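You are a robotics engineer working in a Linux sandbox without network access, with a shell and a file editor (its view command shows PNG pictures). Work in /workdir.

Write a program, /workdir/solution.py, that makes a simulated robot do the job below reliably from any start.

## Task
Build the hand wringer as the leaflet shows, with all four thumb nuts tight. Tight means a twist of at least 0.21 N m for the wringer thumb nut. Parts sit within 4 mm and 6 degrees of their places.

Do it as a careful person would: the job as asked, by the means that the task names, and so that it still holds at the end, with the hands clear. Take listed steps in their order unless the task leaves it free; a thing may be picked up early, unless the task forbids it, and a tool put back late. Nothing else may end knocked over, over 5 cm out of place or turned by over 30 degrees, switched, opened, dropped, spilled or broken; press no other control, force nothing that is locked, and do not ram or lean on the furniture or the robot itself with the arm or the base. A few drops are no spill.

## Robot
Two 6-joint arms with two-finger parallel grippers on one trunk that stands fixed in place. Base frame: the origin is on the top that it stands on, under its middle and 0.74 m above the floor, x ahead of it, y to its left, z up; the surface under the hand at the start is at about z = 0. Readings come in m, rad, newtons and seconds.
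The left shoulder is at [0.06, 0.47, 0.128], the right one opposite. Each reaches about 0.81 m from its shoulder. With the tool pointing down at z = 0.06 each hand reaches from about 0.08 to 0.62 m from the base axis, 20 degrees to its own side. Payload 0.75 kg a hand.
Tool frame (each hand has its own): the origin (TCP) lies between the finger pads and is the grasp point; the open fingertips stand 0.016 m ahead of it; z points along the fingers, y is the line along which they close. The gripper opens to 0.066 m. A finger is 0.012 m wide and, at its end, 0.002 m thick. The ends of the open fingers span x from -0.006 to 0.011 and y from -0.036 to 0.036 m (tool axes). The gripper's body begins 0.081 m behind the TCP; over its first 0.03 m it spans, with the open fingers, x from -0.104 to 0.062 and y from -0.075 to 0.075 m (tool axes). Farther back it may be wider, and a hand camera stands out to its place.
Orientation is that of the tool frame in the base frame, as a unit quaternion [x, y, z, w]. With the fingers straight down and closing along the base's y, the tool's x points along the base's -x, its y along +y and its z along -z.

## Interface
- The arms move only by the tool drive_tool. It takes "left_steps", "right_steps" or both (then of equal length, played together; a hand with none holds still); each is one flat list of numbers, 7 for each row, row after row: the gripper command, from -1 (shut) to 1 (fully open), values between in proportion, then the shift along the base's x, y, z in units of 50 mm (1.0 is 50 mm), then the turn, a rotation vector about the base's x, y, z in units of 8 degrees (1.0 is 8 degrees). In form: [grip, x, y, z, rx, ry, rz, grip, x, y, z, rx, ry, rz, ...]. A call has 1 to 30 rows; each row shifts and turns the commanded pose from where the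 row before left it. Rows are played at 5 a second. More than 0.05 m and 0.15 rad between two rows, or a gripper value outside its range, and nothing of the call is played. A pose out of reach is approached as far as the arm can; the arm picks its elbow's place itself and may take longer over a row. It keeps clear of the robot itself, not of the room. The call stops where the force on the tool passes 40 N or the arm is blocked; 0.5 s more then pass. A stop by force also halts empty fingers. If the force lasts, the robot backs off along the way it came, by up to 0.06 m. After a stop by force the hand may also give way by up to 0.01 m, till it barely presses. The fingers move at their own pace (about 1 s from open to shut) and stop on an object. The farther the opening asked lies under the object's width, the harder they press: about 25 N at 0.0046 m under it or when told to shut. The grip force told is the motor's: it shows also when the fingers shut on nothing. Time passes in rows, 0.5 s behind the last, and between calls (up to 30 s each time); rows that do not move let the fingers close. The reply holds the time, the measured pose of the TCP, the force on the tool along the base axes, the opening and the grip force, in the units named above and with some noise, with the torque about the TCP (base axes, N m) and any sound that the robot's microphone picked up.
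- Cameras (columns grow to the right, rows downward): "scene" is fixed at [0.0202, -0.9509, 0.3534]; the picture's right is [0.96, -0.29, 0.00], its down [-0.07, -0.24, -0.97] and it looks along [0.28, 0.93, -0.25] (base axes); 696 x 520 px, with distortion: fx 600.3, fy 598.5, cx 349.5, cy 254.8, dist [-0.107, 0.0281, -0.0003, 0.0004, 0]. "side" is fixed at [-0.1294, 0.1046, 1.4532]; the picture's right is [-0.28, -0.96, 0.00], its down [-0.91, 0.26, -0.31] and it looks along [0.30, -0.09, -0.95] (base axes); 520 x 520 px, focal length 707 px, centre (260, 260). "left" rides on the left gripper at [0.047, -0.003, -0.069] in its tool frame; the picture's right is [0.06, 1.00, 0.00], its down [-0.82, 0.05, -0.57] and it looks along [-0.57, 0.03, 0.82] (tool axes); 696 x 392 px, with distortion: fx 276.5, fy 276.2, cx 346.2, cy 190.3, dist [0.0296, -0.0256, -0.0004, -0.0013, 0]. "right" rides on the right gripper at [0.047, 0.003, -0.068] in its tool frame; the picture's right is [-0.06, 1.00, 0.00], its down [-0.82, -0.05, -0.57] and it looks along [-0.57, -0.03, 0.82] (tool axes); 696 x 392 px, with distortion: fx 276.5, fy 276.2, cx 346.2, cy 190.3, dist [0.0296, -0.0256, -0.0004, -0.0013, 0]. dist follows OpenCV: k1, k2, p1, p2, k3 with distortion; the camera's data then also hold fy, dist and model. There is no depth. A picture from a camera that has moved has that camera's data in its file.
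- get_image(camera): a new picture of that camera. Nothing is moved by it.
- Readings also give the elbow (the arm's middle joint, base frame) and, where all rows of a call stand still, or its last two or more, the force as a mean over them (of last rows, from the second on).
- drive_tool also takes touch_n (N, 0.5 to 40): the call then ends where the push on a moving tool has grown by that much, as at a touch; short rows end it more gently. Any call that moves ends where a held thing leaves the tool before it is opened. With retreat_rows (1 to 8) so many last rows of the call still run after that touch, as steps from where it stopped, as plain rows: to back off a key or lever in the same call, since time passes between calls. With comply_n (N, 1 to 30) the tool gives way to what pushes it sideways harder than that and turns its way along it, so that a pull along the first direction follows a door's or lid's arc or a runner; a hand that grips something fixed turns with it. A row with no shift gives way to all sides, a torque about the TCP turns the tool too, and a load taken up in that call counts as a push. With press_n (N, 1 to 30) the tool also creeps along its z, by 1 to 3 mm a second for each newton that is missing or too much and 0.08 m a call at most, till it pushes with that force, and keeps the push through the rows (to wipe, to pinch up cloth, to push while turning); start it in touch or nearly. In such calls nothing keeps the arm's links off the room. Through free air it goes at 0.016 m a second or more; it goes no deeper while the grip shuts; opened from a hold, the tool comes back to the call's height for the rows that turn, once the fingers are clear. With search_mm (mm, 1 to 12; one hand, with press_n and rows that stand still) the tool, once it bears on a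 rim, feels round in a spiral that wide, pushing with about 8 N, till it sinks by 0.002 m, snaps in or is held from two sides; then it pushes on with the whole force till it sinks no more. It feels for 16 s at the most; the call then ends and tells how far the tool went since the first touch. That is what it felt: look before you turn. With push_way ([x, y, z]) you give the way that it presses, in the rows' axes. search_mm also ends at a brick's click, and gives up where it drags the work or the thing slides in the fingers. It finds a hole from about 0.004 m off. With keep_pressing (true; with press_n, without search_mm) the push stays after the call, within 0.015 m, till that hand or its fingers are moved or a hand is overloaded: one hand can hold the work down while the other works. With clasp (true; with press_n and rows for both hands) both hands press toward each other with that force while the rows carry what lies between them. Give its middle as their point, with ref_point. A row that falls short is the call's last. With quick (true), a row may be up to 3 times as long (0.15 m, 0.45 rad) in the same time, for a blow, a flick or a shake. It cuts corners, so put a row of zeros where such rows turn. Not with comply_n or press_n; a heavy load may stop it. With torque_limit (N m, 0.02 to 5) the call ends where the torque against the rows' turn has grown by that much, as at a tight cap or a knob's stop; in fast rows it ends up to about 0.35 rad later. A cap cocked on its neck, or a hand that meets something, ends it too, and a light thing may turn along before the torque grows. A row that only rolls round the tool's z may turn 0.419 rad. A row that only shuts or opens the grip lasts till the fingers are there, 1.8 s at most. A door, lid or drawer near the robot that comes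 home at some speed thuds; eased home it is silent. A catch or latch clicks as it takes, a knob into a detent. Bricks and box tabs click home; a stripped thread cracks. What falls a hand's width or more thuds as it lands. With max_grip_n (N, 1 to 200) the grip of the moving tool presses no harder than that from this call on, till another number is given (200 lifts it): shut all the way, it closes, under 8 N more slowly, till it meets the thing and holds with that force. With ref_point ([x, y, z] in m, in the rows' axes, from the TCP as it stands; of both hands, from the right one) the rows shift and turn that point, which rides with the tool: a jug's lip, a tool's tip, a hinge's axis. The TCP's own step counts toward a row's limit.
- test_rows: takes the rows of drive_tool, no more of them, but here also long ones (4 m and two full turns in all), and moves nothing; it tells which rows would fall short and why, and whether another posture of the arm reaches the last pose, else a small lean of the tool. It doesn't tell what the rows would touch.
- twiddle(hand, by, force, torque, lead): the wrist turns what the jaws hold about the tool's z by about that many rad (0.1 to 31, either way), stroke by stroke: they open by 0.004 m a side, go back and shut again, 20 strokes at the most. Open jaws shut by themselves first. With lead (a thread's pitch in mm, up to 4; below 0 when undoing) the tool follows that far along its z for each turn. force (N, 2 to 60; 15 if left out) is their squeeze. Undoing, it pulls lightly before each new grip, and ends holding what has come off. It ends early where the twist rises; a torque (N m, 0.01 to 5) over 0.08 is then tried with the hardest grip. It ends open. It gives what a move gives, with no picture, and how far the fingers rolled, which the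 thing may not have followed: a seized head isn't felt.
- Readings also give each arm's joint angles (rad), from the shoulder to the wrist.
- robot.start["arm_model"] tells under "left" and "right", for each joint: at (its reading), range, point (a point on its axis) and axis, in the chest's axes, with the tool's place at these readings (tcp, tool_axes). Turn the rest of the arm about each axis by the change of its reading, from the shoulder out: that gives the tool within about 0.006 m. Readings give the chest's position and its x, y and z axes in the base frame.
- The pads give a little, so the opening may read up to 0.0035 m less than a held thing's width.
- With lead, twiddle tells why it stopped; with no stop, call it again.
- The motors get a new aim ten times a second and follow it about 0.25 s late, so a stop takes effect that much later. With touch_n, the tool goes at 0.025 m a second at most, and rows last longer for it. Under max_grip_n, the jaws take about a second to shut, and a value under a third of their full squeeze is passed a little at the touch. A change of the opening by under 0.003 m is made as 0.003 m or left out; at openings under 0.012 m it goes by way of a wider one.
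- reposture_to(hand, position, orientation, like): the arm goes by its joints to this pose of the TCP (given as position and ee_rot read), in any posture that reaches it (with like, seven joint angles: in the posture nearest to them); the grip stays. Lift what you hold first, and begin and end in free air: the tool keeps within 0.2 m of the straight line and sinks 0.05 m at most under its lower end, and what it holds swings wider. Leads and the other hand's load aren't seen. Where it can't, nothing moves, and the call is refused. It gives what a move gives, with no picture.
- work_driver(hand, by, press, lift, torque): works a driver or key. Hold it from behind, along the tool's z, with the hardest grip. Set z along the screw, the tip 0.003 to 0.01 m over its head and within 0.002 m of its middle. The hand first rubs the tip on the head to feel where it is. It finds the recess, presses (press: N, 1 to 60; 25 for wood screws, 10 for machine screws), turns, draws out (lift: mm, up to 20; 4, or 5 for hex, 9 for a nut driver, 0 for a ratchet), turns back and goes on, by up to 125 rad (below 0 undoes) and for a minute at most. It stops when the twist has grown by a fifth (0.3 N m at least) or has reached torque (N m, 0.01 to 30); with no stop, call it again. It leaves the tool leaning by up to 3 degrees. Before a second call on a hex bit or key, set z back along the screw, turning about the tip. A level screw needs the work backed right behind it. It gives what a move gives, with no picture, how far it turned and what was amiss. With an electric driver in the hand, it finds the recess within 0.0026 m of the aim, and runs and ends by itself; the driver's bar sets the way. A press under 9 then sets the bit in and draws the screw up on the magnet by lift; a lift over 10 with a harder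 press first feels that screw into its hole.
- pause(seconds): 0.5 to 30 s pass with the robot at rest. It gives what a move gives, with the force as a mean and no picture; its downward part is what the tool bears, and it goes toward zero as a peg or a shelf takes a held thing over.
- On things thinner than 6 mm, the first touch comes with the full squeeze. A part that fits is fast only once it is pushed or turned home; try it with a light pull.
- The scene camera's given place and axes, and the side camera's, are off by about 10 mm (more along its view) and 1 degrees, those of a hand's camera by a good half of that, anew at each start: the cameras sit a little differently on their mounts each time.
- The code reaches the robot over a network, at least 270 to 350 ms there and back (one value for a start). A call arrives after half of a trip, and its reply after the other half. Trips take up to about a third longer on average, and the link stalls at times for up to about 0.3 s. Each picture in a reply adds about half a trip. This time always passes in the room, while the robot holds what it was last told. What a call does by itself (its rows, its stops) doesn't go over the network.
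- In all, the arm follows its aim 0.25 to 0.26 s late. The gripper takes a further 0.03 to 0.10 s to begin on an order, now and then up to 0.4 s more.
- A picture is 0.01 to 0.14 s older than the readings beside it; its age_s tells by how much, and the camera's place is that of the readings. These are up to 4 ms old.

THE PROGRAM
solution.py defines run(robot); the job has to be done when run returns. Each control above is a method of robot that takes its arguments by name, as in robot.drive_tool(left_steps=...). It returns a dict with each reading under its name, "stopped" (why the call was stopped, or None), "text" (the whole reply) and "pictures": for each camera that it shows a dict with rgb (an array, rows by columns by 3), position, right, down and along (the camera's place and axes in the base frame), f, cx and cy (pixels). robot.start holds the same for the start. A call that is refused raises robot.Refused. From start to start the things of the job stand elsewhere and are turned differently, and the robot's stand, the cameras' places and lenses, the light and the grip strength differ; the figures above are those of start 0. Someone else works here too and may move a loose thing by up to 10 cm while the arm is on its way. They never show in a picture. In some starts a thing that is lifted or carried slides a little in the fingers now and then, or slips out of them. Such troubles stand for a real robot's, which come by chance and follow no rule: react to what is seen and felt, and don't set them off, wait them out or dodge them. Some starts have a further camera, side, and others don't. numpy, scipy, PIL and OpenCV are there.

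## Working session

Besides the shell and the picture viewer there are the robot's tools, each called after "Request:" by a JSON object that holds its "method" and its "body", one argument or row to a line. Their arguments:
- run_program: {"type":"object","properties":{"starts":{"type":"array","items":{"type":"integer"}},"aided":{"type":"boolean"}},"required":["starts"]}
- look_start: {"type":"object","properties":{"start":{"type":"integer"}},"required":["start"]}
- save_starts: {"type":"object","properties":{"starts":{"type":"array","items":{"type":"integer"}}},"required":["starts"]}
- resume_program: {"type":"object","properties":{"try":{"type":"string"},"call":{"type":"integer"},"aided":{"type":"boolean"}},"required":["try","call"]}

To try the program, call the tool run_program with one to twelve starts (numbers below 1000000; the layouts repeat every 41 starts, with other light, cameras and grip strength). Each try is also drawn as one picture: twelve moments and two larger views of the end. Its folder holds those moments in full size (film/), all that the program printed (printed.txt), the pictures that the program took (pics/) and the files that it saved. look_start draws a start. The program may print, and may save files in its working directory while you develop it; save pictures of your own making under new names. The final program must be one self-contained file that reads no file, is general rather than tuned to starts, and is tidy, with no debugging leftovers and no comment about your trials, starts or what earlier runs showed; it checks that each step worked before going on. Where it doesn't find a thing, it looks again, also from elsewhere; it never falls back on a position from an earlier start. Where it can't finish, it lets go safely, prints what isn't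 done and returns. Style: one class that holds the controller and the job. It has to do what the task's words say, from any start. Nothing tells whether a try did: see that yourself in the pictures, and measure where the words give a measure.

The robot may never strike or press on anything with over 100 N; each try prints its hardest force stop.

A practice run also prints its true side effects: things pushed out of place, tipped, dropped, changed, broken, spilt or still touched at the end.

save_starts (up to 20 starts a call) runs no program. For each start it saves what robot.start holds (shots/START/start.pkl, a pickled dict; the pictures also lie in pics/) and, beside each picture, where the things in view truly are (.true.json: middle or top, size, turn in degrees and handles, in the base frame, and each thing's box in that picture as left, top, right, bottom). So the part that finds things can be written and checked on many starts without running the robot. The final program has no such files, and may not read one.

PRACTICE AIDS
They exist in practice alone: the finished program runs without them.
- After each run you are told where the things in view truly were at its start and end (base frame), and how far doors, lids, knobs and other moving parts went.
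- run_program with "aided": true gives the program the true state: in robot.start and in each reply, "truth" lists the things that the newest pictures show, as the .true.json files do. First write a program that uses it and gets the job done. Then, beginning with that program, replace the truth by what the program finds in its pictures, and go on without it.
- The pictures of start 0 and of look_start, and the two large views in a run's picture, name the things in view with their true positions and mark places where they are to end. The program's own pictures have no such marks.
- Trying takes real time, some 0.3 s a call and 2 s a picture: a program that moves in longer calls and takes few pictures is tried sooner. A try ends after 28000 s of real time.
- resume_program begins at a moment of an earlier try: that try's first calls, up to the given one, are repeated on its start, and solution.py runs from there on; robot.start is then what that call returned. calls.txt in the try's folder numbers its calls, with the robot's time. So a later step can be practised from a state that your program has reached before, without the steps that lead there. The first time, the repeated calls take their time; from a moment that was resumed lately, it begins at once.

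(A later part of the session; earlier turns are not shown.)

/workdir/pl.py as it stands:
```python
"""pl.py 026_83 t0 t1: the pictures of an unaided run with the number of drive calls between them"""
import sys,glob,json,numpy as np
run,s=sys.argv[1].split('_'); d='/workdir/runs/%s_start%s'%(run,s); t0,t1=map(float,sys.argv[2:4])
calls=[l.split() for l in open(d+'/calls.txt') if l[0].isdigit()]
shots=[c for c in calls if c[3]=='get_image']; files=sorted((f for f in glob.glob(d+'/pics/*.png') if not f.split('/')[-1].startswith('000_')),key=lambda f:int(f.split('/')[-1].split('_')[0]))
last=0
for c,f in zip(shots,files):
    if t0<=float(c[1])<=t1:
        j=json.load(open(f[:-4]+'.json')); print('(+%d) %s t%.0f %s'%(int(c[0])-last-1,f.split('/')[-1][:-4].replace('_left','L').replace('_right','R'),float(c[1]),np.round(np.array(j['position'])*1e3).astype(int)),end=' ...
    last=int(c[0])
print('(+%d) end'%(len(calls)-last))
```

Request:
{"method": "run_program", "body": {
  "starts": [141,142,143,144,145,146,147,148,149,150,151,152],
  "aided": false
}}

```text
start 141: the program ran to its end; ended at 2520 s after 884 calls; force stops 0; side effects: none; picture: runs/040_start141/film.png
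truly, at the start (base frame, m): drip pan middle [0.228, -0.011, 0.018], turned 6.0 degrees; drive roller middle [0.327, 0.277, 0.05], turned -90.0 degrees; pressure roller middle [0.247, 0.29, 0.05], turned -90.0 degrees; tall bearing block middle [0.15, -0.131, 0.01], turned -98.0 degrees; short bearing block middle [0.496, -0.428, 0.019], turned -94.0 degrees; tall bearing block middle [0.158, -0.268, 0.01], turned -167.0 degrees; short bearing block middle [0.513, -0.322, 0.019], turned 77.0 degrees; wringer yoke middle [0.448, 0.28, 0.019], turned -90.0 degrees; rubber buffer middle [0.363, -0.293, 0.019], turned 129.0 degrees; rubber buffer middle [0.451, -0.236, 0.019], turned 66.0 degrees; rubber buffer middle [0.201, -0.333, 0.019], turned 114.0 degrees; rubber buffer middle [0.491, -0.264, 0.019], turned 163.0 degrees; wringer thumb nut middle [0.295, -0.352, 0.017], turned -25.0 degrees; wringer thumb nut middle [0.412, -0.483, 0.008], turned 139.0 degrees; wringer thumb nut middle [0.393, -0.194, 0.017], turned -136.0 degrees; wringer thumb nut middle [0.225, -0.419, 0.017], turned 103.0 degrees
truly, at the end (base frame, m): drip pan middle [0.424, 0.001, 0.032], turned -90.0 degrees; drive roller middle [0.424, -0.012, 0.064], turned -90.0 degrees; pressure roller middle [0.424, 0.0, 0.105], turned 90.0 degrees; tall bearing block middle [0.424, 0.099, 0.085], turned 90.0 degrees; short bearing block middle [0.424, 0.099, 0.116], turned -90.0 degrees; tall bearing block middle [0.424, -0.098, 0.085], turned -90.0 degrees; short bearing block middle [0.423, -0.098, 0.116], turned -90.0 degrees; wringer yoke middle [0.424, -0.001, 0.156], turned -90.0 degrees; rubber buffer middle [0.396, 0.099, 0.136], turned 34.0 degrees; rubber buffer middle [0.452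, -0.098, 0.136], turned -83.0 degrees; rubber buffer middle [0.452, 0.098, 0.136], turned -174.0 degrees; rubber buffer middle [0.396, -0.097, 0.136], turned 158.0 degrees; wringer thumb nut middle [0.451, 0.098, 0.163], turned 175.0 degrees; wringer thumb nut middle [0.452, -0.098, 0.163], turned -46.0 degrees; wringer thumb nut middle [0.396, -0.098, 0.163], turned 69.0 degrees; wringer thumb nut middle [0.395, 0.098, 0.163], turned -33.0 degrees
the tall bearing block lies otherwise than it seemed
no hand can get at a tall bearing block
the tall bearing block is not in the fingers as it should be
the thumb nut lies otherwise than it seemed
the right arm was stopped: stopped in row 5 (right hand): the held thing left the tool; the commanded pose is now the measured one
The wringer is built and its four thumb nuts are tight.

start 142: the program ran to its end; ended at 2490 s after 885 calls; force stops 0; side effects: none; picture: runs/040_start142/film.png
truly, at the start (base frame, m): drip pan middle [0.217, 0.021, 0.018], turned 54.0 degrees; drive roller middle [0.327, 0.277, 0.05], turned -90.0 degrees; pressure roller middle [0.247, 0.29, 0.05], turned -90.0 degrees; tall bearing block middle [0.422, -0.209, 0.029], turned 76.0 degrees; short bearing block middle [0.162, -0.163, 0.01], turned -175.0 degrees; tall bearing block middle [0.492, -0.229, 0.029], turned -173.0 degrees; short bearing block middle [0.49, -0.376, 0.019], turned 85.0 degrees; wringer yoke middle [0.448, 0.28, 0.019], turned -90.0 degrees; rubber buffer middle [0.322, -0.402, 0.019], turned 88.0 degrees; rubber buffer middle [0.426, -0.353, 0.019], turned 3.0 degrees; rubber buffer middle [0.253, -0.407, 0.019], turned 3.0 degrees; rubber buffer middle [0.178, -0.376, 0.01],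 turned 79.0 degrees; wringer thumb nut middle [0.336, -0.163, 0.017], turned -112.0 degrees; wringer thumb nut middle [0.374, -0.312, 0.017], turned 15.0 degrees; wringer thumb nut middle [0.386, -0.437, 0.013], turned 70.0 degrees; wringer thumb nut middle [0.193, -0.444, 0.014], turned -1.0 degrees
truly, at the end (base frame, m): drip pan middle [0.423, 0.001, 0.032], turned 90.0 degrees; drive roller middle [0.424, -0.012, 0.064], turned -90.0 degrees; pressure roller middle [0.424, -0.001, 0.105], turned 90.0 degrees; tall bearing block middle [0.424, 0.098, 0.085], turned 90.0 degrees; short bearing block middle [0.423, -0.098, 0.116], turned 90.0 degrees; tall bearing block middle [0.423, -0.098, 0.085], turned 90.0 degrees; short bearing block middle [0.424, 0.098, 0.116], turned 90.0 degrees; wringer yoke middle [0.423, -0.001, 0.156], turned -90.0 degrees; rubber buffer middle [0.451, 0.098, 0.136], turned -53.0 degrees; rubber buffer middle [0.395, 0.098, 0.136], turned -171.0 degrees; rubber buffer middle [0.451, -0.098, 0.136], turned -175.0 degrees; rubber buffer middle [0.395, -0.098, 0.136], turned 27.0 degrees; wringer thumb nut middle [0.451, 0.098, 0.163], turned -45.0 degrees; wringer thumb nut middle [0.451, -0.098, 0.163], turned 167.0 degrees; wringer thumb nut middle [0.395, 0.098, 0.163], turned -160.0 degrees; wringer thumb nut middle [0.395, -0.098, 0.163], turned 91.0 degrees
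no hand can get at a thumb nut
no hand can get at a thumb nut
The wringer is built and its four thumb nuts are tight.

start 143: the program ran to its end; ended at 2520 s after 898 calls; force stops 0; side effects: none; picture: runs/040_start143/film.png
truly, at the start (base frame, m): drip pan middle [0.225, 0.048, 0.018], turned 85.0 degrees; drive roller middle [0.327, 0.277, 0.05], turned -90.0 degrees; pressure roller middle [0.247, 0.29, 0.05], turned -90.0 degrees; tall bearing block middle [0.494, -0.267, 0.029], turned 148.0 degrees; short bearing block middle [0.393, -0.298, 0.019], turned -100.0 degrees; tall bearing block middle [0.317, -0.139, 0.029], turned 3.0 degrees; short bearing block middle [0.48, -0.377, 0.019], turned 50.0 degrees; wringer yoke middle [0.484, 0.37, 0.019], turned -111.0 degrees; rubber buffer middle [0.311, 0.118, 0.019], turned -51.0 degrees; rubber buffer middle [0.208, -0.143, 0.019], turned -94.0 degrees; rubber buffer middle [0.372, -0.422, 0.019], turned 126.0 degrees; rubber buffer middle [0.227, -0.355, 0.019], turned -150.0 degrees; wringer thumb nut middle [0.328, -0.409, 0.017], turned -156.0 degrees; wringer thumb nut middle [0.22, -0.42, 0.017], turned 113.0 degrees; wringer thumb nut middle [0.383, -0.232, 0.017], turned 103.0 degrees; wringer thumb nut middle [0.208, -0.191, 0.017], turned 64.0 degrees
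truly, at the end (base frame, m): drip pan middle [0.424, -0.001, 0.032], turned 90.0 degrees; drive roller middle [0.423, -0.014, 0.064], turned -90.0 degrees; pressure roller middle [0.424, -0.002, 0.105], turned 90.0 degrees; tall bearing block middle [0.424, -0.099, 0.085], turned 90.0 degrees; short bearing block middle [0.424, 0.098, 0.116], turned -90.0 degrees; tall bearing block middle [0.424, 0.098, 0.085], turned 90.0 degrees; short bearing block middle [0.424, -0.099, 0.116], turned -90.0 degrees; wringer yoke middle [0.423, -0.001, 0.156], turned -90.0 degrees; rubber buffer middle [0.451, 0.097, 0.136], turned -112.0 degrees; rubber buffer middle [0.395, 0.098, 0.136], turned -14.0 degrees; rubber buffer middle [0.395, -0.098, 0.136], turned 52.0 degrees; rubber buffer middle [0.451, -0.098, 0.136], turned 89.0 degrees; wringer thumb nut middle [0.396, 0.098, 0.163], turned 16.0 degrees; wringer thumb nut middle [0.451, -0.098, 0.163], turned -17.0 degrees; wringer thumb nut middle [0.395, -0.098, 0.163], turned -129.0 degrees; wringer thumb nut middle [0.452, 0.098, 0.163], turned 4.0 degrees
the thumb nut lies otherwise than it seemed
The wringer is built and its four thumb nuts are tight.

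start 144: the program ran to its end; ended at 2589 s after 919 calls; force stops 0; side effects: none; picture: runs/040_start144/film.png
truly, at the start (base frame, m): drip pan middle [0.223, -0.005, 0.018], turned 159.0 degrees; drive roller middle [0.327, 0.327, 0.05], turned -90.0 degrees; pressure roller middle [0.247, 0.34, 0.05], turned -90.0 degrees; tall bearing block middle [0.374, -0.198, 0.029], turned -127.0 degrees; short bearing block middle [0.511, -0.229, 0.019], turned 11.0 degrees; tall bearing block middle [0.201, -0.258, 0.029], turned 61.0 degrees; short bearing block middle [0.409, -0.332, 0.019], turned -58.0 degrees; wringer yoke middle [0.429, 0.343, 0.019], turned 92.0 degrees; rubber buffer middle [0.252, -0.12, 0.019], turned 172.0 degrees; rubber buffer middle [0.181, -0.403, 0.008], turned -19.0 degrees; rubber buffer middle [0.267, -0.259, 0.019], turned -126.0 degrees; rubber buffer middle [0.236, -0.362, 0.019], turned 154.0 degrees; wringer thumb nut middle [0.207, 0.206, 0.017], turned 77.0 degrees; wringer thumb nut middle [0.461, -0.247, 0.017], turned -105.0 degrees; wringer thumb nut middle [0.189, -0.177, 0.017], turned 90.0 degrees; wringer thumb nut middle [0.194, -0.111, 0.017], turned -62.0 degrees
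truly, at the end (base frame, m): drip pan middle [0.424, 0.049, 0.032], turned 90.0 degrees; drive roller middle [0.424, 0.037, 0.064], turned -90.0 degrees; pressure roller middle [0.423, 0.049, 0.105], turned -90.0 degrees; tall bearing block middle [0.424, 0.148, 0.085], turned -90.0 degrees; short bearing block middle [0.423, -0.048, 0.116], turned -90.0 degrees; tall bearing block middle [0.424, -0.048, 0.085], turned -90.0 degrees; short bearing block middle [0.423, 0.148, 0.116], turned 90.0 degrees; wringer yoke middle [0.423, 0.051, 0.156], turned 90.0 degrees; rubber buffer middle [0.451, 0.148, 0.136], turned 101.0 degrees; rubber buffer middle [0.395, -0.048, 0.136], turned -128.0 degrees; rubber buffer middle [0.395, 0.148, 0.136], turned -23.0 degrees; rubber buffer middle [0.452, -0.048, 0.136], turned 6.0 degrees; wringer thumb nut middle [0.451, 0.148, 0.163], turned -20.0 degrees; wringer thumb nut middle [0.395, -0.048, 0.163], turned 61.0 degrees; wringer thumb nut middle [0.451, -0.048, 0.163], turned 141.0 degrees; wringer thumb nut middle [0.395, 0.148, 0.163], turned 88.0 degrees
the right arm was stopped: stopped in row 5 (right hand): the held thing left the tool; the commanded pose is now the measured one
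the pressure roller is no longer where it was
the rubber buffer lies otherwise than it seemed
the rubber buffer lies otherwise than it seemed
the rubber buffer is not in the fingers as it should be
the rubber buffer lies otherwise than it seemed
the base of the wringer does not show where it was
the rubber buffer lies otherwise than it seemed
The wringer is built and its four thumb nuts are tight.

start 145: the program ran to its end; ended at 2553 s after 921 calls; force stops 0; side effects: none; picture: runs/040_start145/film.png
truly, at the start (base frame, m): drip pan middle [0.186, -0.103, 0.017], turned -116.0 degrees; drive roller middle [0.327, 0.227, 0.05], turned -90.0 degrees; pressure roller middle [0.247, 0.24, 0.05], turned -90.0 degrees; tall bearing block middle [0.278, -0.298, 0.029], turned 69.0 degrees; short bearing block middle [0.444, -0.397, 0.019], turned 47.0 degrees; tall bearing block middle [0.321, -0.137, 0.029], turned -15.0 degrees; short bearing block middle [0.421, -0.24, 0.019], turned -38.0 degrees; wringer yoke middle [0.448, 0.23, 0.019], turned -90.0 degrees; rubber buffer middle [0.317, -0.05, 0.019], turned -19.0 degrees; rubber buffer middle [0.36, -0.349, 0.019], turned 57.0 degrees; rubber buffer middle [0.196, -0.279, 0.019], turned 121.0 degrees; rubber buffer middle [0.397, -0.479, 0.019], turned 109.0 degrees; wringer thumb nut middle [0.248, -0.23, 0.017], turned -90.0 degrees; wringer thumb nut middle [0.466, -0.49, 0.011], turned 159.0 degrees; wringer thumb nut middle [0.323, -0.487, 0.013], turned 29.0 degrees; wringer thumb nut middle [0.278, -0.41, 0.017], turned -78.0 degrees
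truly, at the end (base frame, m): drip pan middle [0.424, -0.049, 0.032], turned -90.0 degrees; drive roller middle [0.424, -0.063, 0.064], turned -90.0 degrees; pressure roller middle [0.424, -0.052, 0.105], turned 90.0 degrees; tall bearing block middle [0.423, -0.149, 0.085], turned -90.0 degrees; short bearing block middle [0.424, 0.048, 0.116], turned 90.0 degrees; tall bearing block middle [0.424, 0.048, 0.085], turned 90.0 degrees; short bearing block middle [0.423, -0.149, 0.116], turned -90.0 degrees; wringer yoke middle [0.424, -0.051, 0.156], turned -90.0 degrees; rubber buffer middle [0.452, 0.047, 0.136], turned -92.0 degrees; rubber buffer middle [0.395, 0.047, 0.136], turned -75.0 degrees; rubber buffer middle [0.395, -0.148, 0.136], turned 66.0 degrees; rubber buffer middle [0.451, -0.149, 0.136], turned 22.0 degrees; wringer thumb nut middle [0.451, -0.149, 0.163], turned 133.0 degrees; wringer thumb nut middle [0.395, -0.149, 0.163], turned -108.0 degrees; wringer thumb nut middle [0.452, 0.047, 0.163], turned 136.0 degrees; wringer thumb nut middle [0.396, 0.047, 0.163], turned 155.0 degrees
the left arm was stopped: stopped in row 4 (left hand): the held thing left the tool; the commanded pose is now the measured one
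the right arm was stopped: stopped in row 5 (right hand): the held thing left the tool; the commanded pose is now the measured one
The wringer is built and its four thumb nuts are tight.

start 146: the program ran to its end; ended at 2366 s after 838 calls; force stops 0; side effects: none; picture: runs/040_start146/film.png
truly, at the start (base frame, m): drip pan middle [0.21, 0.046, 0.018], turned 147.0 degrees; drive roller middle [0.327, 0.277, 0.05], turned -90.0 degrees; pressure roller middle [0.247, 0.29, 0.05], turned -90.0 degrees; tall bearing block middle [0.292, -0.414, 0.029], turned -101.0 degrees; short bearing block middle [0.414, -0.261, 0.019], turned -177.0 degrees; tall bearing block middle [0.493, -0.316, 0.029], turned -114.0 degrees; short bearing block middle [0.453, -0.412, 0.019], turned 97.0 degrees; wringer yoke middle [0.443, 0.323, 0.019], turned 79.0 degrees; rubber buffer middle [0.316, -0.098, 0.019], turned 160.0 degrees; rubber buffer middle [0.414, -0.19, 0.019], turned -110.0 degrees; rubber buffer middle [0.275, -0.157, 0.019], turned 151.0 degrees; rubber buffer middle [0.37, -0.296, 0.019], turned 91.0 degrees; wringer thumb nut middle [0.326, -0.225, 0.017], turned 121.0 degrees; wringer thumb nut middle [0.32, -0.28, 0.017], turned -85.0 degrees; wringer thumb nut middle [0.196, -0.204, 0.017], turned -151.0 degrees; wringer thumb nut middle [0.358, -0.152, 0.017], turned 48.0 degrees
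truly, at the end (base frame, m): drip pan middle [0.422, 0.0, 0.032], turned 90.0 degrees; drive roller middle [0.423, -0.013, 0.064], turned -90.0 degrees; pressure roller middle [0.423, 0.002, 0.105], turned 90.0 degrees; tall bearing block middle [0.423, 0.099, 0.085], turned -90.0 degrees; short bearing block middle [0.422, -0.098, 0.116], turned 90.0 degrees; tall bearing block middle [0.422, -0.098, 0.085], turned 90.0 degrees; short bearing block middle [0.423, 0.099, 0.116], turned 90.0 degrees; wringer yoke middle [0.421, 0.001, 0.156], turned -90.0 degrees; rubber buffer middle [0.451, 0.099, 0.136], turned 113.0 degrees; rubber buffer middle [0.394, -0.097, 0.136], turned 83.0 degrees; rubber buffer middle [0.395, 0.099, 0.136], turned 127.0 degrees; rubber buffer middle [0.45, -0.098, 0.136], turned -106.0 degrees; wringer thumb nut middle [0.394, 0.099, 0.163], turned -134.0 degrees; wringer thumb nut middle [0.394, -0.097, 0.163], turned -55.0 degrees; wringer thumb nut middle [0.45, 0.099, 0.164], turned 8.0 degrees; wringer thumb nut middle [0.45, -0.097, 0.163], turned 154.0 degrees
the right arm was stopped: stopped in row 5 (right hand): the held thing left the tool; the commanded pose is now the measured one
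the right arm was stopped: stopped in row 5 (right hand): the held thing left the tool; the commanded pose is now the measured one
The wringer is built and its four thumb nuts are tight.

start 147: the program ran to its end; ended at 2325 s after 824 calls; force stops 0; side effects: none; picture: runs/040_start147/film.png
truly, at the start (base frame, m): drip pan middle [0.185, -0.1, 0.017], turned 176.0 degrees; drive roller middle [0.327, 0.277, 0.05], turned -90.0 degrees; pressure roller middle [0.247, 0.29, 0.05], turned -90.0 degrees; tall bearing block middle [0.438, -0.436, 0.028], turned 2.0 degrees; short bearing block middle [0.486, -0.233, 0.019], turned -91.0 degrees; tall bearing block middle [0.39, -0.302, 0.029], turned 106.0 degrees; short bearing block middle [0.307, -0.376, 0.019], turned -6.0 degrees; wringer yoke middle [0.447, 0.369, 0.019], turned -81.0 degrees; rubber buffer middle [0.24, -0.409, 0.019], turned -28.0 degrees; rubber buffer middle [0.206, -0.314, 0.019], turned 90.0 degrees; rubber buffer middle [0.361, -0.352, 0.019], turned 58.0 degrees; rubber buffer middle [0.531, -0.364, 0.008], turned -84.0 degrees; wringer thumb nut middle [0.469, -0.169, 0.017], turned -147.0 degrees; wringer thumb nut middle [0.527, -0.321, 0.011], turned 17.0 degrees; wringer thumb nut middle [0.179, -0.188, 0.012], turned -101.0 degrees; wringer thumb nut middle [0.502, -0.44, 0.01], turned -177.0 degrees
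truly, at the end (base frame, m): drip pan middle [0.423, 0.002, 0.032], turned 90.0 degrees; drive roller middle [0.424, -0.014, 0.064], turned -90.0 degrees; pressure roller middle [0.424, 0.0, 0.105], turned 90.0 degrees; tall bearing block middle [0.423, -0.098, 0.085], turned 90.0 degrees; short bearing block middle [0.424, 0.098, 0.116], turned -90.0 degrees; tall bearing block middle [0.423, 0.098, 0.085], turned 90.0 degrees; short bearing block middle [0.423, -0.098, 0.116], turned -90.0 degrees; wringer yoke middle [0.424, 0.0, 0.156], turned -90.0 degrees; rubber buffer middle [0.451, -0.098, 0.136], turned 131.0 degrees; rubber buffer middle [0.395, 0.099, 0.136], turned -99.0 degrees; rubber buffer middle [0.451, 0.098, 0.136], turned -143.0 degrees; rubber buffer middle [0.395, -0.097, 0.136], turned -98.0 degrees; wringer thumb nut middle [0.451, -0.098, 0.163], turned 67.0 degrees; wringer thumb nut middle [0.395, -0.098, 0.163], turned 10.0 degrees; wringer thumb nut middle [0.451, 0.098, 0.163], turned 101.0 degrees; wringer thumb nut middle [0.395, 0.098, 0.163], turned -23.0 degrees
no hand can get at a rubber buffer
The wringer is built and its four thumb nuts are tight.

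start 148: the program ran to its end; ended at 2848 s after 977 calls; force stops 2, the hardest at 45 N; side effects: none; picture: runs/040_start148/film.png
truly, at the start (base frame, m): drip pan middle [0.189, 0.018, 0.018], turned -115.0 degrees; drive roller middle [0.327, 0.227, 0.05], turned -90.0 degrees; pressure roller middle [0.247, 0.24, 0.05], turned -90.0 degrees; tall bearing block middle [0.177, -0.324, 0.027], turned 41.0 degrees; short bearing block middle [0.185, -0.214, 0.019], turned -38.0 degrees; tall bearing block middle [0.475, -0.508, 0.01], turned -170.0 degrees; short bearing block middle [0.402, -0.398, 0.019], turned 93.0 degrees; wringer yoke middle [0.498, 0.25, 0.019], turned -174.0 degrees; rubber buffer middle [0.192, -0.466, 0.019], turned 165.0 degrees; rubber buffer middle [0.333, -0.105, 0.019], turned 69.0 degrees; rubber buffer middle [0.267, -0.276, 0.019], turned 6.0 degrees; rubber buffer middle [0.167, -0.152, 0.008], turned 95.0 degrees; wringer thumb nut middle [0.296, 0.031, 0.017], turned -143.0 degrees; wringer thumb nut middle [0.337, -0.476, 0.017], turned -138.0 degrees; wringer thumb nut middle [0.512, -0.376, 0.017], turned -108.0 degrees; wringer thumb nut middle [0.248, -0.449, 0.017], turned -120.0 degrees
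truly, at the end (base frame, m): drip pan middle [0.424, -0.049, 0.032], turned -91.0 degrees; drive roller middle [0.424, -0.063, 0.064], turned -91.0 degrees; pressure roller middle [0.424, -0.05, 0.105], turned 89.0 degrees; tall bearing block middle [0.425, 0.049, 0.085], turned 89.0 degrees; short bearing block middle [0.426, 0.049, 0.116], turned 89.0 degrees; tall bearing block middle [0.423, -0.148, 0.085], turned 89.0 degrees; short bearing block middle [0.423, -0.148, 0.116], turned -91.0 degrees; wringer yoke middle [0.425, -0.049, 0.156], turned 89.0 degrees; rubber buffer middle [0.451, -0.147, 0.136], turned -22.0 degrees; rubber buffer middle [0.454, 0.049, 0.136], turned -43.0 degrees; rubber buffer middle [0.397, 0.05, 0.136], turned 180.0 degrees; rubber buffer middle [0.395, -0.147, 0.136], turned -38.0 degrees; wringer thumb nut middle [0.453, 0.049, 0.163], turned 144.0 degrees; wringer thumb nut middle [0.395, -0.147, 0.163], turned -62.0 degrees; wringer thumb nut middle [0.451, -0.147, 0.163], turned 7.0 degrees; wringer thumb nut middle [0.397, 0.049, 0.163], turned 46.0 degrees
no hand can get at a tall bearing block
a straight way is out of the left arm's reach
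the short bearing block lies otherwise than it seemed
the rubber buffer lies otherwise than it seemed
the thumb nut does not go into its place
the fingers have strayed from a thumb nut
the left arm was stopped: stopped in row 5 (left hand): the force on the tool passed its limit at 45 N (the readings are from after the stop); the commanded pose is now the measured one
the left arm was stopped: stopped in row 1 (left hand): the force on the tool passed its limit at 40 N (the readings are from after the stop); the commanded pose is now the measured one
the fingers have strayed from a thumb nut
the fingers have strayed from a thumb nut
The wringer is built and its four thumb nuts are tight.

start 149: the program ran to its end; ended at 2295 s after 816 calls; force stops 0; side effects: none; picture: runs/040_start149/film.png
truly, at the start (base frame, m): drip pan middle [0.221, -0.003, 0.018], turned 109.0 degrees; drive roller middle [0.327, 0.277, 0.05], turned -90.0 degrees; pressure roller middle [0.247, 0.29, 0.05], turned -90.0 degrees; tall bearing block middle [0.466, -0.186, 0.029], turned -126.0 degrees; short bearing block middle [0.394, -0.257, 0.019], turned 79.0 degrees; tall bearing block middle [0.35, -0.329, 0.029], turned 23.0 degrees; short bearing block middle [0.18, -0.284, 0.017], turned -36.0 degrees; wringer yoke middle [0.448, 0.28, 0.019], turned -90.0 degrees; rubber buffer middle [0.427, -0.451, 0.008], turned 4.0 degrees; rubber buffer middle [0.413, -0.393, 0.019], turned 158.0 degrees; rubber buffer middle [0.333, -0.08, 0.019], turned -140.0 degrees; rubber buffer middle [0.353, -0.45, 0.008], turned 176.0 degrees; wringer thumb nut middle [0.254, -0.413, 0.017], turned 115.0 degrees; wringer thumb nut middle [0.206, -0.353, 0.017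], turned 9.0 degrees; wringer thumb nut middle [0.483, -0.384, 0.017], turned -136.0 degrees; wringer thumb nut middle [0.193, -0.182, 0.017], turned -82.0 degrees
truly, at the end (base frame, m): drip pan middle [0.424, -0.001, 0.032], turned 90.0 degrees; drive roller middle [0.424, -0.014, 0.064], turned -90.0 degrees; pressure roller middle [0.423, -0.001, 0.105], turned 90.0 degrees; tall bearing block middle [0.423, 0.099, 0.085], turned -90.0 degrees; short bearing block middle [0.424, 0.099, 0.116], turned 90.0 degrees; tall bearing block middle [0.424, -0.098, 0.085], turned 90.0 degrees; short bearing block middle [0.423, -0.098, 0.116], turned 90.0 degrees; wringer yoke middle [0.423, 0.0, 0.156], turned -90.0 degrees; rubber buffer middle [0.396, -0.098, 0.136], turned -112.0 degrees; rubber buffer middle [0.396, 0.098, 0.136], turned -33.0 degrees; rubber buffer middle [0.451, 0.098, 0.136], turned 158.0 degrees; rubber buffer middle [0.452, -0.098, 0.136], turned 172.0 degrees; wringer thumb nut middle [0.452, -0.098, 0.163], turned -91.0 degrees; wringer thumb nut middle [0.396, 0.098, 0.163], turned 153.0 degrees; wringer thumb nut middle [0.396, -0.098, 0.163], turned 16.0 degrees; wringer thumb nut middle [0.452, 0.098, 0.163], turned -118.0 degrees
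the short bearing block lies otherwise than it seemed
The wringer is built and its four thumb nuts are tight.

start 150: the program ran to its end; ended at 2464 s after 856 calls; force stops 0; side effects: none; picture: runs/040_start150/film.png
truly, at the start (base frame, m): drip pan middle [0.228, -0.023, 0.018], turned 153.0 degrees; drive roller middle [0.327, 0.277, 0.05], turned -90.0 degrees; pressure roller middle [0.247, 0.29, 0.05], turned -90.0 degrees; tall bearing block middle [0.476, -0.188, 0.029], turned -80.0 degrees; short bearing block middle [0.517, -0.423, 0.019], turned -11.0 degrees; tall bearing block middle [0.412, -0.299, 0.029], turned 46.0 degrees; short bearing block middle [0.341, -0.389, 0.019], turned -50.0 degrees; wringer yoke middle [0.486, 0.372, 0.019], turned 68.0 degrees; rubber buffer middle [0.516, -0.291, 0.019], turned -46.0 degrees; rubber buffer middle [0.313, -0.147, 0.019], turned 139.0 degrees; rubber buffer middle [0.198, -0.365, 0.019], turned -126.0 degrees; rubber buffer middle [0.453, -0.401, 0.019], turned -98.0 degrees; wringer thumb nut middle [0.178, -0.186, 0.011], turned -168.0 degrees; wringer thumb nut middle [0.338, -0.235, 0.017], turned -45.0 degrees; wringer thumb nut middle [0.365, -0.156, 0.017], turned -116.0 degrees; wringer thumb nut middle [0.282, -0.289, 0.017], turned -52.0 degrees
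truly, at the end (base frame, m): drip pan middle [0.424, 0.0, 0.032], turned 90.0 degrees; drive roller middle [0.424, -0.014, 0.064], turned -90.0 degrees; pressure roller middle [0.424, 0.0, 0.105], turned 90.0 degrees; tall bearing block middle [0.423, -0.099, 0.085], turned -90.0 degrees; short bearing block middle [0.424, -0.098, 0.116], turned 90.0 degrees; tall bearing block middle [0.424, 0.098, 0.085], turned 90.0 degrees; short bearing block middle [0.424, 0.099, 0.116], turned -90.0 degrees; wringer yoke middle [0.423, -0.001, 0.156], turned 90.0 degrees; rubber buffer middle [0.396, -0.098, 0.136], turned 113.0 degrees; rubber buffer middle [0.452, 0.098, 0.136], turned 78.0 degrees; rubber buffer middle [0.451, -0.098, 0.136], turned 22.0 degrees; rubber buffer middle [0.396, 0.098, 0.136], turned 67.0 degrees; wringer thumb nut middle [0.452, 0.098, 0.163], turned 44.0 degrees; wringer thumb nut middle [0.451, -0.098, 0.163], turned 94.0 degrees; wringer thumb nut middle [0.395, -0.098, 0.163], turned 113.0 degrees; wringer thumb nut middle [0.396, 0.098, 0.163], turned 153.0 degrees
The wringer is built and its four thumb nuts are tight.

start 151: the program ran to its end; ended at 2205 s after 791 calls; force stops 0; side effects: none; picture: runs/040_start151/film.png
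truly, at the start (base frame, m): drip pan middle [0.228, 0.061, 0.018], turned 89.0 degrees; drive roller middle [0.327, 0.277, 0.05], turned -90.0 degrees; pressure roller middle [0.247, 0.29, 0.05], turned -90.0 degrees; tall bearing block middle [0.449, -0.226, 0.029], turned 20.0 degrees; short bearing block middle [0.258, -0.391, 0.019], turned 0.0 degrees; tall bearing block middle [0.364, -0.37, 0.029], turned 174.0 degrees; short bearing block middle [0.522, -0.411, 0.018], turned 110.0 degrees; wringer yoke middle [0.455, 0.364, 0.019], turned 111.0 degrees; rubber buffer middle [0.19, -0.195, 0.019], turned -16.0 degrees; rubber buffer middle [0.509, -0.302, 0.019], turned 20.0 degrees; rubber buffer middle [0.42, -0.404, 0.019], turned -166.0 degrees; rubber buffer middle [0.373, -0.252, 0.019], turned 61.0 degrees; wringer thumb nut middle [0.413, -0.351, 0.017], turned -99.0 degrees; wringer thumb nut middle [0.226, -0.267, 0.017], turned 11.0 degrees; wringer thumb nut middle [0.314, -0.158, 0.017], turned 116.0 degrees; wringer thumb nut middle [0.191, -0.335, 0.017], turned -4.0 degrees
truly, at the end (base frame, m): drip pan middle [0.424, 0.0, 0.032], turned 90.0 degrees; drive roller middle [0.423, -0.013, 0.064], turned -90.0 degrees; pressure roller middle [0.423, -0.001, 0.105], turned 90.0 degrees; tall bearing block middle [0.423, -0.098, 0.085], turned -90.0 degrees; short bearing block middle [0.424, 0.099, 0.116], turned -90.0 degrees; tall bearing block middle [0.424, 0.099, 0.085], turned 90.0 degrees; short bearing block middle [0.423, -0.098, 0.116], turned 90.0 degrees; wringer yoke middle [0.423, 0.001, 0.156], turned -90.0 degrees; rubber buffer middle [0.452, 0.098, 0.136], turned -35.0 degrees; rubber buffer middle [0.396, 0.098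, 0.136], turned -59.0 degrees; rubber buffer middle [0.451, -0.097, 0.136], turned 23.0 degrees; rubber buffer middle [0.395, -0.097, 0.136], turned -67.0 degrees; wringer thumb nut middle [0.451, -0.098, 0.163], turned 148.0 degrees; wringer thumb nut middle [0.395, 0.098, 0.163], turned -178.0 degrees; wringer thumb nut middle [0.451, 0.098, 0.163], turned 47.0 degrees; wringer thumb nut middle [0.395, -0.098, 0.163], turned 103.0 degrees
the rubber buffer is no longer where it was
The wringer is built and its four thumb nuts are tight.

start 152: the program ran to its end; ended at 2736 s after 934 calls; force stops 0; side effects: none; picture: runs/040_start152/film.png
truly, at the start (base frame, m): drip pan middle [0.263, 0.0, 0.018], turned -90.0 degrees; drive roller middle [0.327, 0.277, 0.05], turned -90.0 degrees; pressure roller middle [0.247, 0.29, 0.05], turned -90.0 degrees; tall bearing block middle [0.451, -0.241, 0.029], turned -123.0 degrees; short bearing block middle [0.405, -0.434, 0.018], turned 1.0 degrees; tall bearing block middle [0.552, -0.337, 0.01], turned -123.0 degrees; short bearing block middle [0.222, -0.427, 0.019], turned 147.0 degrees; wringer yoke middle [0.514, 0.333, 0.019], turned -15.0 degrees; rubber buffer middle [0.231, 0.124, 0.019], turned 158.0 degrees; rubber buffer middle [0.295, -0.125, 0.019], turned -153.0 degrees; rubber buffer middle [0.368, -0.381, 0.019], turned -64.0 degrees; rubber buffer middle [0.297, -0.176, 0.019], turned -1.0 degrees; wringer thumb nut middle [0.22, -0.143, 0.017], turned -104.0 degrees; wringer thumb nut middle [0.199, -0.219, 0.017], turned 178.0 degrees; wringer thumb nut middle [0.38, -0.278, 0.017], turned -115.0 degrees; wringer thumb nut middle [0.18, -0.281, 0.012], turned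 5.0 degrees
truly, at the end (base frame, m): drip pan middle [0.421, 0.001, 0.032], turned -90.0 degrees; drive roller middle [0.424, -0.013, 0.064], turned -90.0 degrees; pressure roller middle [0.424, -0.001, 0.105], turned 90.0 degrees; tall bearing block middle [0.423, 0.099, 0.085], turned -90.0 degrees; short bearing block middle [0.423, 0.099, 0.116], turned -90.0 degrees; tall bearing block middle [0.424, -0.098, 0.085], turned 90.0 degrees; short bearing block middle [0.424, -0.098, 0.116], turned -90.0 degrees; wringer yoke middle [0.423, 0.001, 0.156], turned -90.0 degrees; rubber buffer middle [0.451, 0.098, 0.136], turned 34.0 degrees; rubber buffer middle [0.396, 0.098, 0.136], turned -36.0 degrees; rubber buffer middle [0.452, -0.098, 0.136], turned 177.0 degrees; rubber buffer middle [0.396, -0.097, 0.136], turned 112.0 degrees; wringer thumb nut middle [0.451, 0.099, 0.163], turned -5.0 degrees; wringer thumb nut middle [0.395, -0.098, 0.163], turned 61.0 degrees; wringer thumb nut middle [0.451, -0.097, 0.163], turned -4.0 degrees; wringer thumb nut middle [0.395, 0.098, 0.163], turned -102.0 degrees
the left arm was stopped: stopped in row 5 (left hand): the held thing left the tool; the commanded pose is now the measured one
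no hand can get at a tall bearing block
the right arm was stopped: stopped in row 5 (right hand): the held thing left the tool; the commanded pose is now the measured one
the thumb nut lies otherwise than it seemed
The wringer is built and its four thumb nuts are tight.
```

```bash
cd /workdir; cmp solution.py old/solution_038.py && echo same; for s in 146 148; do echo == $s; python pl.py 040_$s 1300 4800 | tail -c 1700 | fold -w 220; done; for s in 141 142 143 144 145 147 149 150 151 152; do echo == $s; python pl.py 040_$s 1300 4800 | tail -c 640 | fold -w 230; done
```

```text
same
== 146
(+34) 629L t1422 [401 149 262] (+30) 662L t1580 [356  99 287] (+31) 696R t1741 [ 395 -137  286] (+31) 730R t1899 [ 360 -119  274] (+21) 752L t1974 [366 130 278] (+10) 764L t2001 [473 187 221] (+30) 796R t2092 [ 455 -124 
 282] (+30) 827R t2178 [ 454 -126  282] (+7) 835R t2194 [ 453 -123  307] (+2) 839L t2204 [475 186 221] (+7) 847L t2219 [471 185 240] (+1) 849L t2224 [367 132 279] (+20) 870R t2289 [ 361 -120  276] (+12) 884R t2320 [ 377 
-137  289] (+2) 887L t2329 [366 129 277] (+11) 899L t2360 [353 106 289] (+2) end
== 148
(+9) 562L t1310 [300  33 138] (+2) 565L t1315 [327  86 350] (+1) 568L t1325 [294  25 156] (+7) 576L t1342 [308  41 146] (+1) 578L t1348 [444  25 291] (+7) 586L t1368 [466  46 259] (+2) 589L t1377 [466  47 258] (+2) 592L 
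t1381 [465  47 286] (+2) 595R t1393 [ 270 -434  151] (+4) 601R t1403 [ 263 -437  139] (+2) 604R t1416 [394  43 296] (+7) 612R t1435 [395  41 269] (+1) 614R t1438 [391  36 266] (+2) 617R t1442 [389  34 301] (+2) 620R t145
2 [ 485 -379  152] (+7) 628R t1467 [ 477 -381  135] (+2) 632R t1476 [ 460 -159  289] (+6) 639R t1490 [ 475 -169  261] (+1) 641R t1492 [ 475 -170  256] (+2) 644R t1496 [ 475 -170  286] (+1) 646R t1503 [ 310 -474  151] (+5
) 652R t1514 [ 302 -472  134] (+1) 654R t1521 [ 387 -162  283] (+7) 662R t1540 [ 386 -181  254] (+1) 664R t1542 [ 386 -181  254] (+2) 667R t1546 [ 387 -180  284] (+2) 671L t1555 [400 113 242] (+38) 712R t1731 [ 441 -190 
 285] (+32) 746L t1905 [353 107 261] (+34) 783R t2083 [ 388 -189  285] (+33) 818R t2239 [ 360 -172  277] (+19) 839L t2311 [346 114 237] (+11) 851L t2341 [260  68 314] (+2) 854R t2352 [ 426 -110  280] (+19) 875L t2425 [45
6  77 277] (+15) 891L t2462 [258  68 312] (+1) 893L t2468 [452  77 275] (+16) 910L t2508 [263  72 317] (+2) 914R t2520 [ 428 -109  278] (+10) 925R t2545 [ 424 -115  297] (+2) 928L t2554 [348 112 237] (+9) 938L t2581 [261
  69 315] (+2) 941R t2593 [ 357 -171  278] (+7) 949R t2609 [ 370 -186  290] (+2) 952L t2618 [345 115 236] (+11) 964L t2646 [260  67 316] (+1) 967L t2654 [455  79 278] (+37) 1005L t2767 [454  79 286] (+10) 1016L t2788 [44
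5  77 301] (+1) 1019L t2795 [347 115 236] (+11) 1031L t2826 [345 113 236] (+7) 1039L t2842 [321  57 253] (+2) end
== 141
2) 642R t1408 [444 -97 290] (+3) 646R t1414 [429 -98 261] (+1) 648R t1416 [429 -98 257] (+2) 652R t1422 [429 -98 286] (+2) 655L t1432 [396 153 245] (+33) 691R t1597 [ 398 -146  265] (+33) 727L t1768 [357  96 286] (+33) 762R t1935 
[ 394 -141  287] (+30) 795R t2091 [ 362 -125  278] (+19) 815L t2161 [361 146 268] (+21) 838R t2237 [ 454 -127  287] (+27) 867L t2330 [460 188 219] (+32) 901L t2419 [460 186 228] (+10) 912L t2440 [435 183 236] (+2) 915R t2449 [ 453
 -128  286] (+7) 923R t2463 [ 462 -123  303] (+2) 926L t2472 [362 143 267] (+8) 935L t2490 [345 118 269] (+2) 938R t2500 [ 363 -125  278] (+7) 946R t2514 [ 389 -139  292] (+2) end
== 142
1305 [ 324 -141  197] (+1) 618R t1307 [ 324 -141  193] (+2) 621R t1312 [ 324 -140  222] (+2) 624L t1321 [397 148 265] (+32) 659R t1489 [ 393 -154  245] (+31) 693R t1652 [ 401 -140  286] (+32) 728L t1821 [352 103 290] (+30) 760L t1
973 [366 131 278] (+9) 771R t1995 [ 367 -128  278] (+19) 791R t2068 [ 461 -188  218] (+39) 832L t2186 [456 113 298] (+33) 867L t2277 [455 116 301] (+7) 875L t2292 [452 118 319] (+2) 878R t2302 [ 461 -187  218] (+7) 886R t2317 [ 45
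1 -186  233] (+1) 888R t2322 [ 366 -125  279] (+9) 899R t2343 [ 385 -142  288] (+2) 902L t2352 [365 129 278] (+19) 922L t2408 [366 130 280] (+23) 947L t2484 [357 125 296] (+2) end
== 143
(+4) 627R t1308 [424 -99 264] (+1) 629R t1310 [424 -99 259] (+2) 632R t1315 [ 425 -100  288] (+2) 635L t1326 [398 150 265] (+32) 670R t1492 [ 396 -143  264] (+32) 705L t1660 [355 104 292] (+34) 742R t1819 [ 398 -138  286] (+32) 77
7R t1982 [ 362 -124  278] (+23) 801L t2061 [363 128 280] (+19) 822R t2130 [ 453 -127  284] (+31) 855L t2228 [473 191 228] (+38) 895L t2339 [472 191 229] (+10) 906L t2363 [424 189 246] (+2) 909R t2372 [ 452 -128  284] (+9) 919R t23
91 [ 464 -125  303] (+2) 922L t2400 [366 129 283] (+17) 941L t2455 [355 103 297] (+2) 944R t2464 [ 363 -125  277] (+15) 960R t2514 [ 378 -136  290] (+2) end
== 144
 t1480 [444 -36 294] (+6) 691R t1494 [411 -44 270] (+1) 693R t1496 [412 -43 264] (+2) 696R t1500 [413 -45 293] (+2) 699L t1511 [356 147 288] (+30) 732L t1671 [412 191 278] (+28) 763R t1833 [385 -96 249] (+34) 799R t1998 [344 -95 2
65] (+30) 832R t2167 [347 -79 263] (+19) 853R t2238 [458 -76 282] (+29) 883L t2331 [487 184 278] (+17) 902L t2391 [369 184 282] (+21) 924L t2458 [370 184 282] (+8) 934L t2476 [360 169 282] (+1) 936L t2482 [487 183 286] (+10) 947L 
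t2507 [460 198 291] (+2) 950R t2517 [458 -74 282] (+10) 961R t2541 [350 -80 267] (+7) 969R t2556 [372 -97 282] (+1) 971R t2563 [457 -78 281] (+9) 981R t2583 [452 -76 304] (+2) end
== 145
t1389 [ 350 -199  239] (+2) 666R t1394 [ 349 -200  270] (+1) 668R t1398 [ 452 -196  290] (+32) 703L t1564 [352 101 263] (+34) 740L t1733 [401 111 246] (+36) 779R t1909 [ 391 -194  286] (+32) 813R t2074 [ 367 -182  280] (+21) 836L 
t2150 [461 138 222] (+43) 881L t2279 [344 110 247] (+22) 905R t2357 [ 427 -118  280] (+19) 925R t2423 [ 425 -117  281] (+9) 935L t2446 [344 108 238] (+9) 946L t2466 [322  61 258] (+1) 948L t2472 [464 137 224] (+7) 956L t2487 [448 
132 245] (+2) 959L t2495 [412  80 319] (+3) 963R t2508 [ 364 -182  279] (+8) 972R t2524 [ 389 -197  292] (+1) 974R t2530 [ 426 -117  282] (+8) 983R t2547 [ 411 -150  294] (+2) end
== 147
(+33) 617R t1390 [ 395 -146  266] (+31) 651L t1554 [358  94 284] (+32) 686R t1716 [ 397 -145  286] (+31) 720R t1870 [ 361 -127  279] (+19) 741L t1939 [369 124 277] (+14) 756R t1978 [ 463 -132  290] (+27) 785L t2066 [460 126 281] (
+30) 817L t2156 [457 125 282] (+7) 825L t2171 [457 127 298] (+2) 828R t2180 [ 463 -132  292] (+7) 836R t2195 [ 470 -132  309] (+2) 839L t2204 [369 124 276] (+22) 863R t2272 [ 362 -125  279] (+7) 871R t2285 [ 385 -145  290] (+2) 87
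4L t2294 [368 126 275] (+9) 884L t2319 [365 128 293] (+2) end
== 149
(+32) 620R t1373 [ 398 -144  263] (+32) 655L t1537 [357  95 291] (+31) 689R t1698 [ 400 -142  285] (+31) 722R t1862 [ 365 -125  280] (+20) 744L t1934 [366 130 281] (+19) 765R t2008 [ 462 -128  285] (+23) 789L t2069 [464 131 291] (
+32) 823L t2162 [462 131 294] (+8) 832L t2179 [466 134 309] (+2) 835R t2188 [ 463 -129  285] (+17) 854R t2239 [ 447 -129  302] (+2) 857L t2249 [364 128 282] (+7) 865L t2267 [364 128 289] (+2) 868R t2276 [ 366 -124  279] (+7) 876R 
t2290 [ 388 -144  293] (+2) end
== 150
(+32) 589L t1316 [361  99 290] (+31) 623R t1478 [ 394 -143  262] (+31) 657L t1645 [396 157 247] (+33) 693L t1805 [468 190 224] (+34) 729R t1905 [ 456 -126  282] (+31) 762L t2002 [365 147 275] (+19) 783R t2069 [ 359 -121  276] (+18
) 802R t2130 [ 359 -123  276] (+21) 825L t2202 [365 147 272] (+22) 849L t2276 [346 113 278] (+2) 852R t2286 [ 457 -126  282] (+12) 865R t2319 [ 448 -126  301] (+2) 868L t2330 [468 189 225] (+23) 893L t2400 [468 188 223] (+9) 903L 
t2422 [467 191 245] (+2) 906R t2432 [ 360 -122  275] (+10) 917R t2458 [ 373 -136  290] (+2) end
== 151
(+30) 609L t1340 [351 102 287] (+31) 643R t1490 [ 391 -139  286] (+31) 677R t1644 [ 388 -152  251] (+30) 710R t1801 [ 454 -130  288] (+29) 741R t1891 [ 360 -124  282] (+21) 764L t1968 [365 132 279] (+18) 783L t2031 [473 187 226] (
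+27) 812L t2119 [472 187 226] (+7) 820L t2134 [448 187 243] (+1) 822L t2138 [363 133 278] (+7) 830L t2153 [351 113 297] (+2) 833R t2162 [ 359 -123  278] (+7) 842R t2178 [ 370 -133  293] (+1) 844R t2185 [ 453 -130  290] (+7) 852R t
2199 [ 459 -128  308] (+2) end
== 152
 335 -130  243] (+6) 671R t1488 [ 321 -137  197] (+1) 673R t1490 [ 321 -137  193] (+2) 676R t1495 [ 320 -137  222] (+2) 679L t1505 [399 145 260] (+33) 715R t1673 [ 396 -144  263] (+32) 750L t1842 [354  93 284] (+32) 784R t1995 [ 3
98 -139  287] (+30) 817R t2150 [ 363 -125  278] (+19) 837L t2224 [364 126 275] (+13) 852R t2271 [ 453 -125  278] (+31) 885L t2376 [473 187 217] (+28) 914L t2465 [472 184 218] (+16) 932L t2519 [434 182 238] (+2) 935R t2528 [ 455 -1
24  280] (+17) 953R t2577 [ 454 -124  294] (+2) 956L t2587 [365 125 276] (+19) 977L t2665 [354 113 288] (+2) 980R t2674 [ 364 -124  278] (+16) 997R t2730 [ 379 -142  299] (+2) end
```

```bash
cd /workdir; tail -190 runs/040_start146/calls.txt | awk '{printf "%s:%.1f%s ", $1, $2-p, ($4=="get_image"?"*IMG*\n":""); p=$2}'; echo; head -3 runs/040_start146/calls.txt; ls runs/040_start146/film
```

```text
649:1787.8 650:8.5 651:7.1 652:1.0 653:9.3 654:7.1 655:1.0 656:8.5 657:7.1 658:1.0 659:8.5 660:7.1 661:1.0 662:8.1 663:7.0 664:1.1 665:10.5 666:7.0 667:1.1 668:1.2 669:1.9 670:6.1 671:0.4*IMG*
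 672:2.8 673:2.1 674:2.2 675:2.3 676:2.3 677:4.6 678:4.3 679:4.8 680:4.2 681:5.1 682:4.3 683:5.1 684:4.2 685:5.1 686:4.3 687:3.3 688:1.3 689:1.4 690:1.9 691:4.5 692:4.1 693:0.3*IMG*
 694:2.8 695:2.1 696:2.3 697:3.8 698:4.3 699:1.9 700:1.3 701:1.5 702:1.8 703:5.3 704:0.3*IMG*
 705:2.4 706:2.0 707:2.3 708:3.2 709:3.3 710:1.3 711:3.2 712:3.5 713:1.2 714:3.3 715:3.5 716:1.2 717:4.1 718:3.4 719:2.9 720:3.3 721:4.0 722:3.5 723:4.9 724:3.4 725:4.1 726:3.2 727:2.9 728:3.3 729:2.9 730:1.2 731:1.5 732:1.9 733:4.9 734:4.3 735:0.4*IMG*
 736:2.4 737:2.0 738:2.3 739:2.2 740:2.9 741:3.3 742:1.3 743:4.8 744:3.1 745:1.2 746:3.5 747:3.3 748:1.2 749:3.1 750:3.3 751:4.0 752:3.3 753:4.0 754:3.1 755:4.7 756:3.2 757:3.5 758:3.3 759:4.6 760:3.3 761:2.4 762:1.3 763:1.4 764:1.9 765:2.3 766:0.4*IMG*
 767:2.4 768:2.0 769:2.3 770:3.5 771:1.3 772:1.4 773:1.9 774:0.4*IMG*
 775:4.6 776:5.1 777:0.4*IMG*
 778:2.4 779:2.0 780:2.3 781:3.8 782:1.3 783:1.4 784:1.9 785:0.4*IMG*
 786:4.9 787:0.4*IMG*
 788:2.8 789:2.0 790:2.3 791:2.2 792:4.3 793:3.1 794:5.1 795:3.3 796:4.2 797:3.1 798:4.7 799:3.2 800:5.1 801:3.3 802:2.1 803:1.3 804:1.5 805:1.8 806:4.6 807:4.1 808:0.3*IMG*
 809:2.8 810:2.1 811:2.3 812:2.2 813:2.3 814:2.2 815:6.3 816:3.3 817:2.3 818:1.3 819:1.4 820:1.9 821:0.4*IMG*
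 822:4.7 823:4.1 824:0.4*IMG*
 825:2.8 826:2.1 827:2.2 828:4.7 829:3.7 830:5.5 831:3.2 832:2.0 833:1.3 834:1.4 835:2.0 836:0.4*IMG*
 837:4.4 838:1.6 
1 2.4 s drive_tool
2 6.7 s drive_tool
3 7.0 s get_image
00_0s.png
01_54s.png
02_159s.png
03_249s.png
04_390s.png
05_549s.png
06_853s.png
07_1109s.png
08_1369s.png
09_1692s.png
10_1981s.png
11_2366s.png
```

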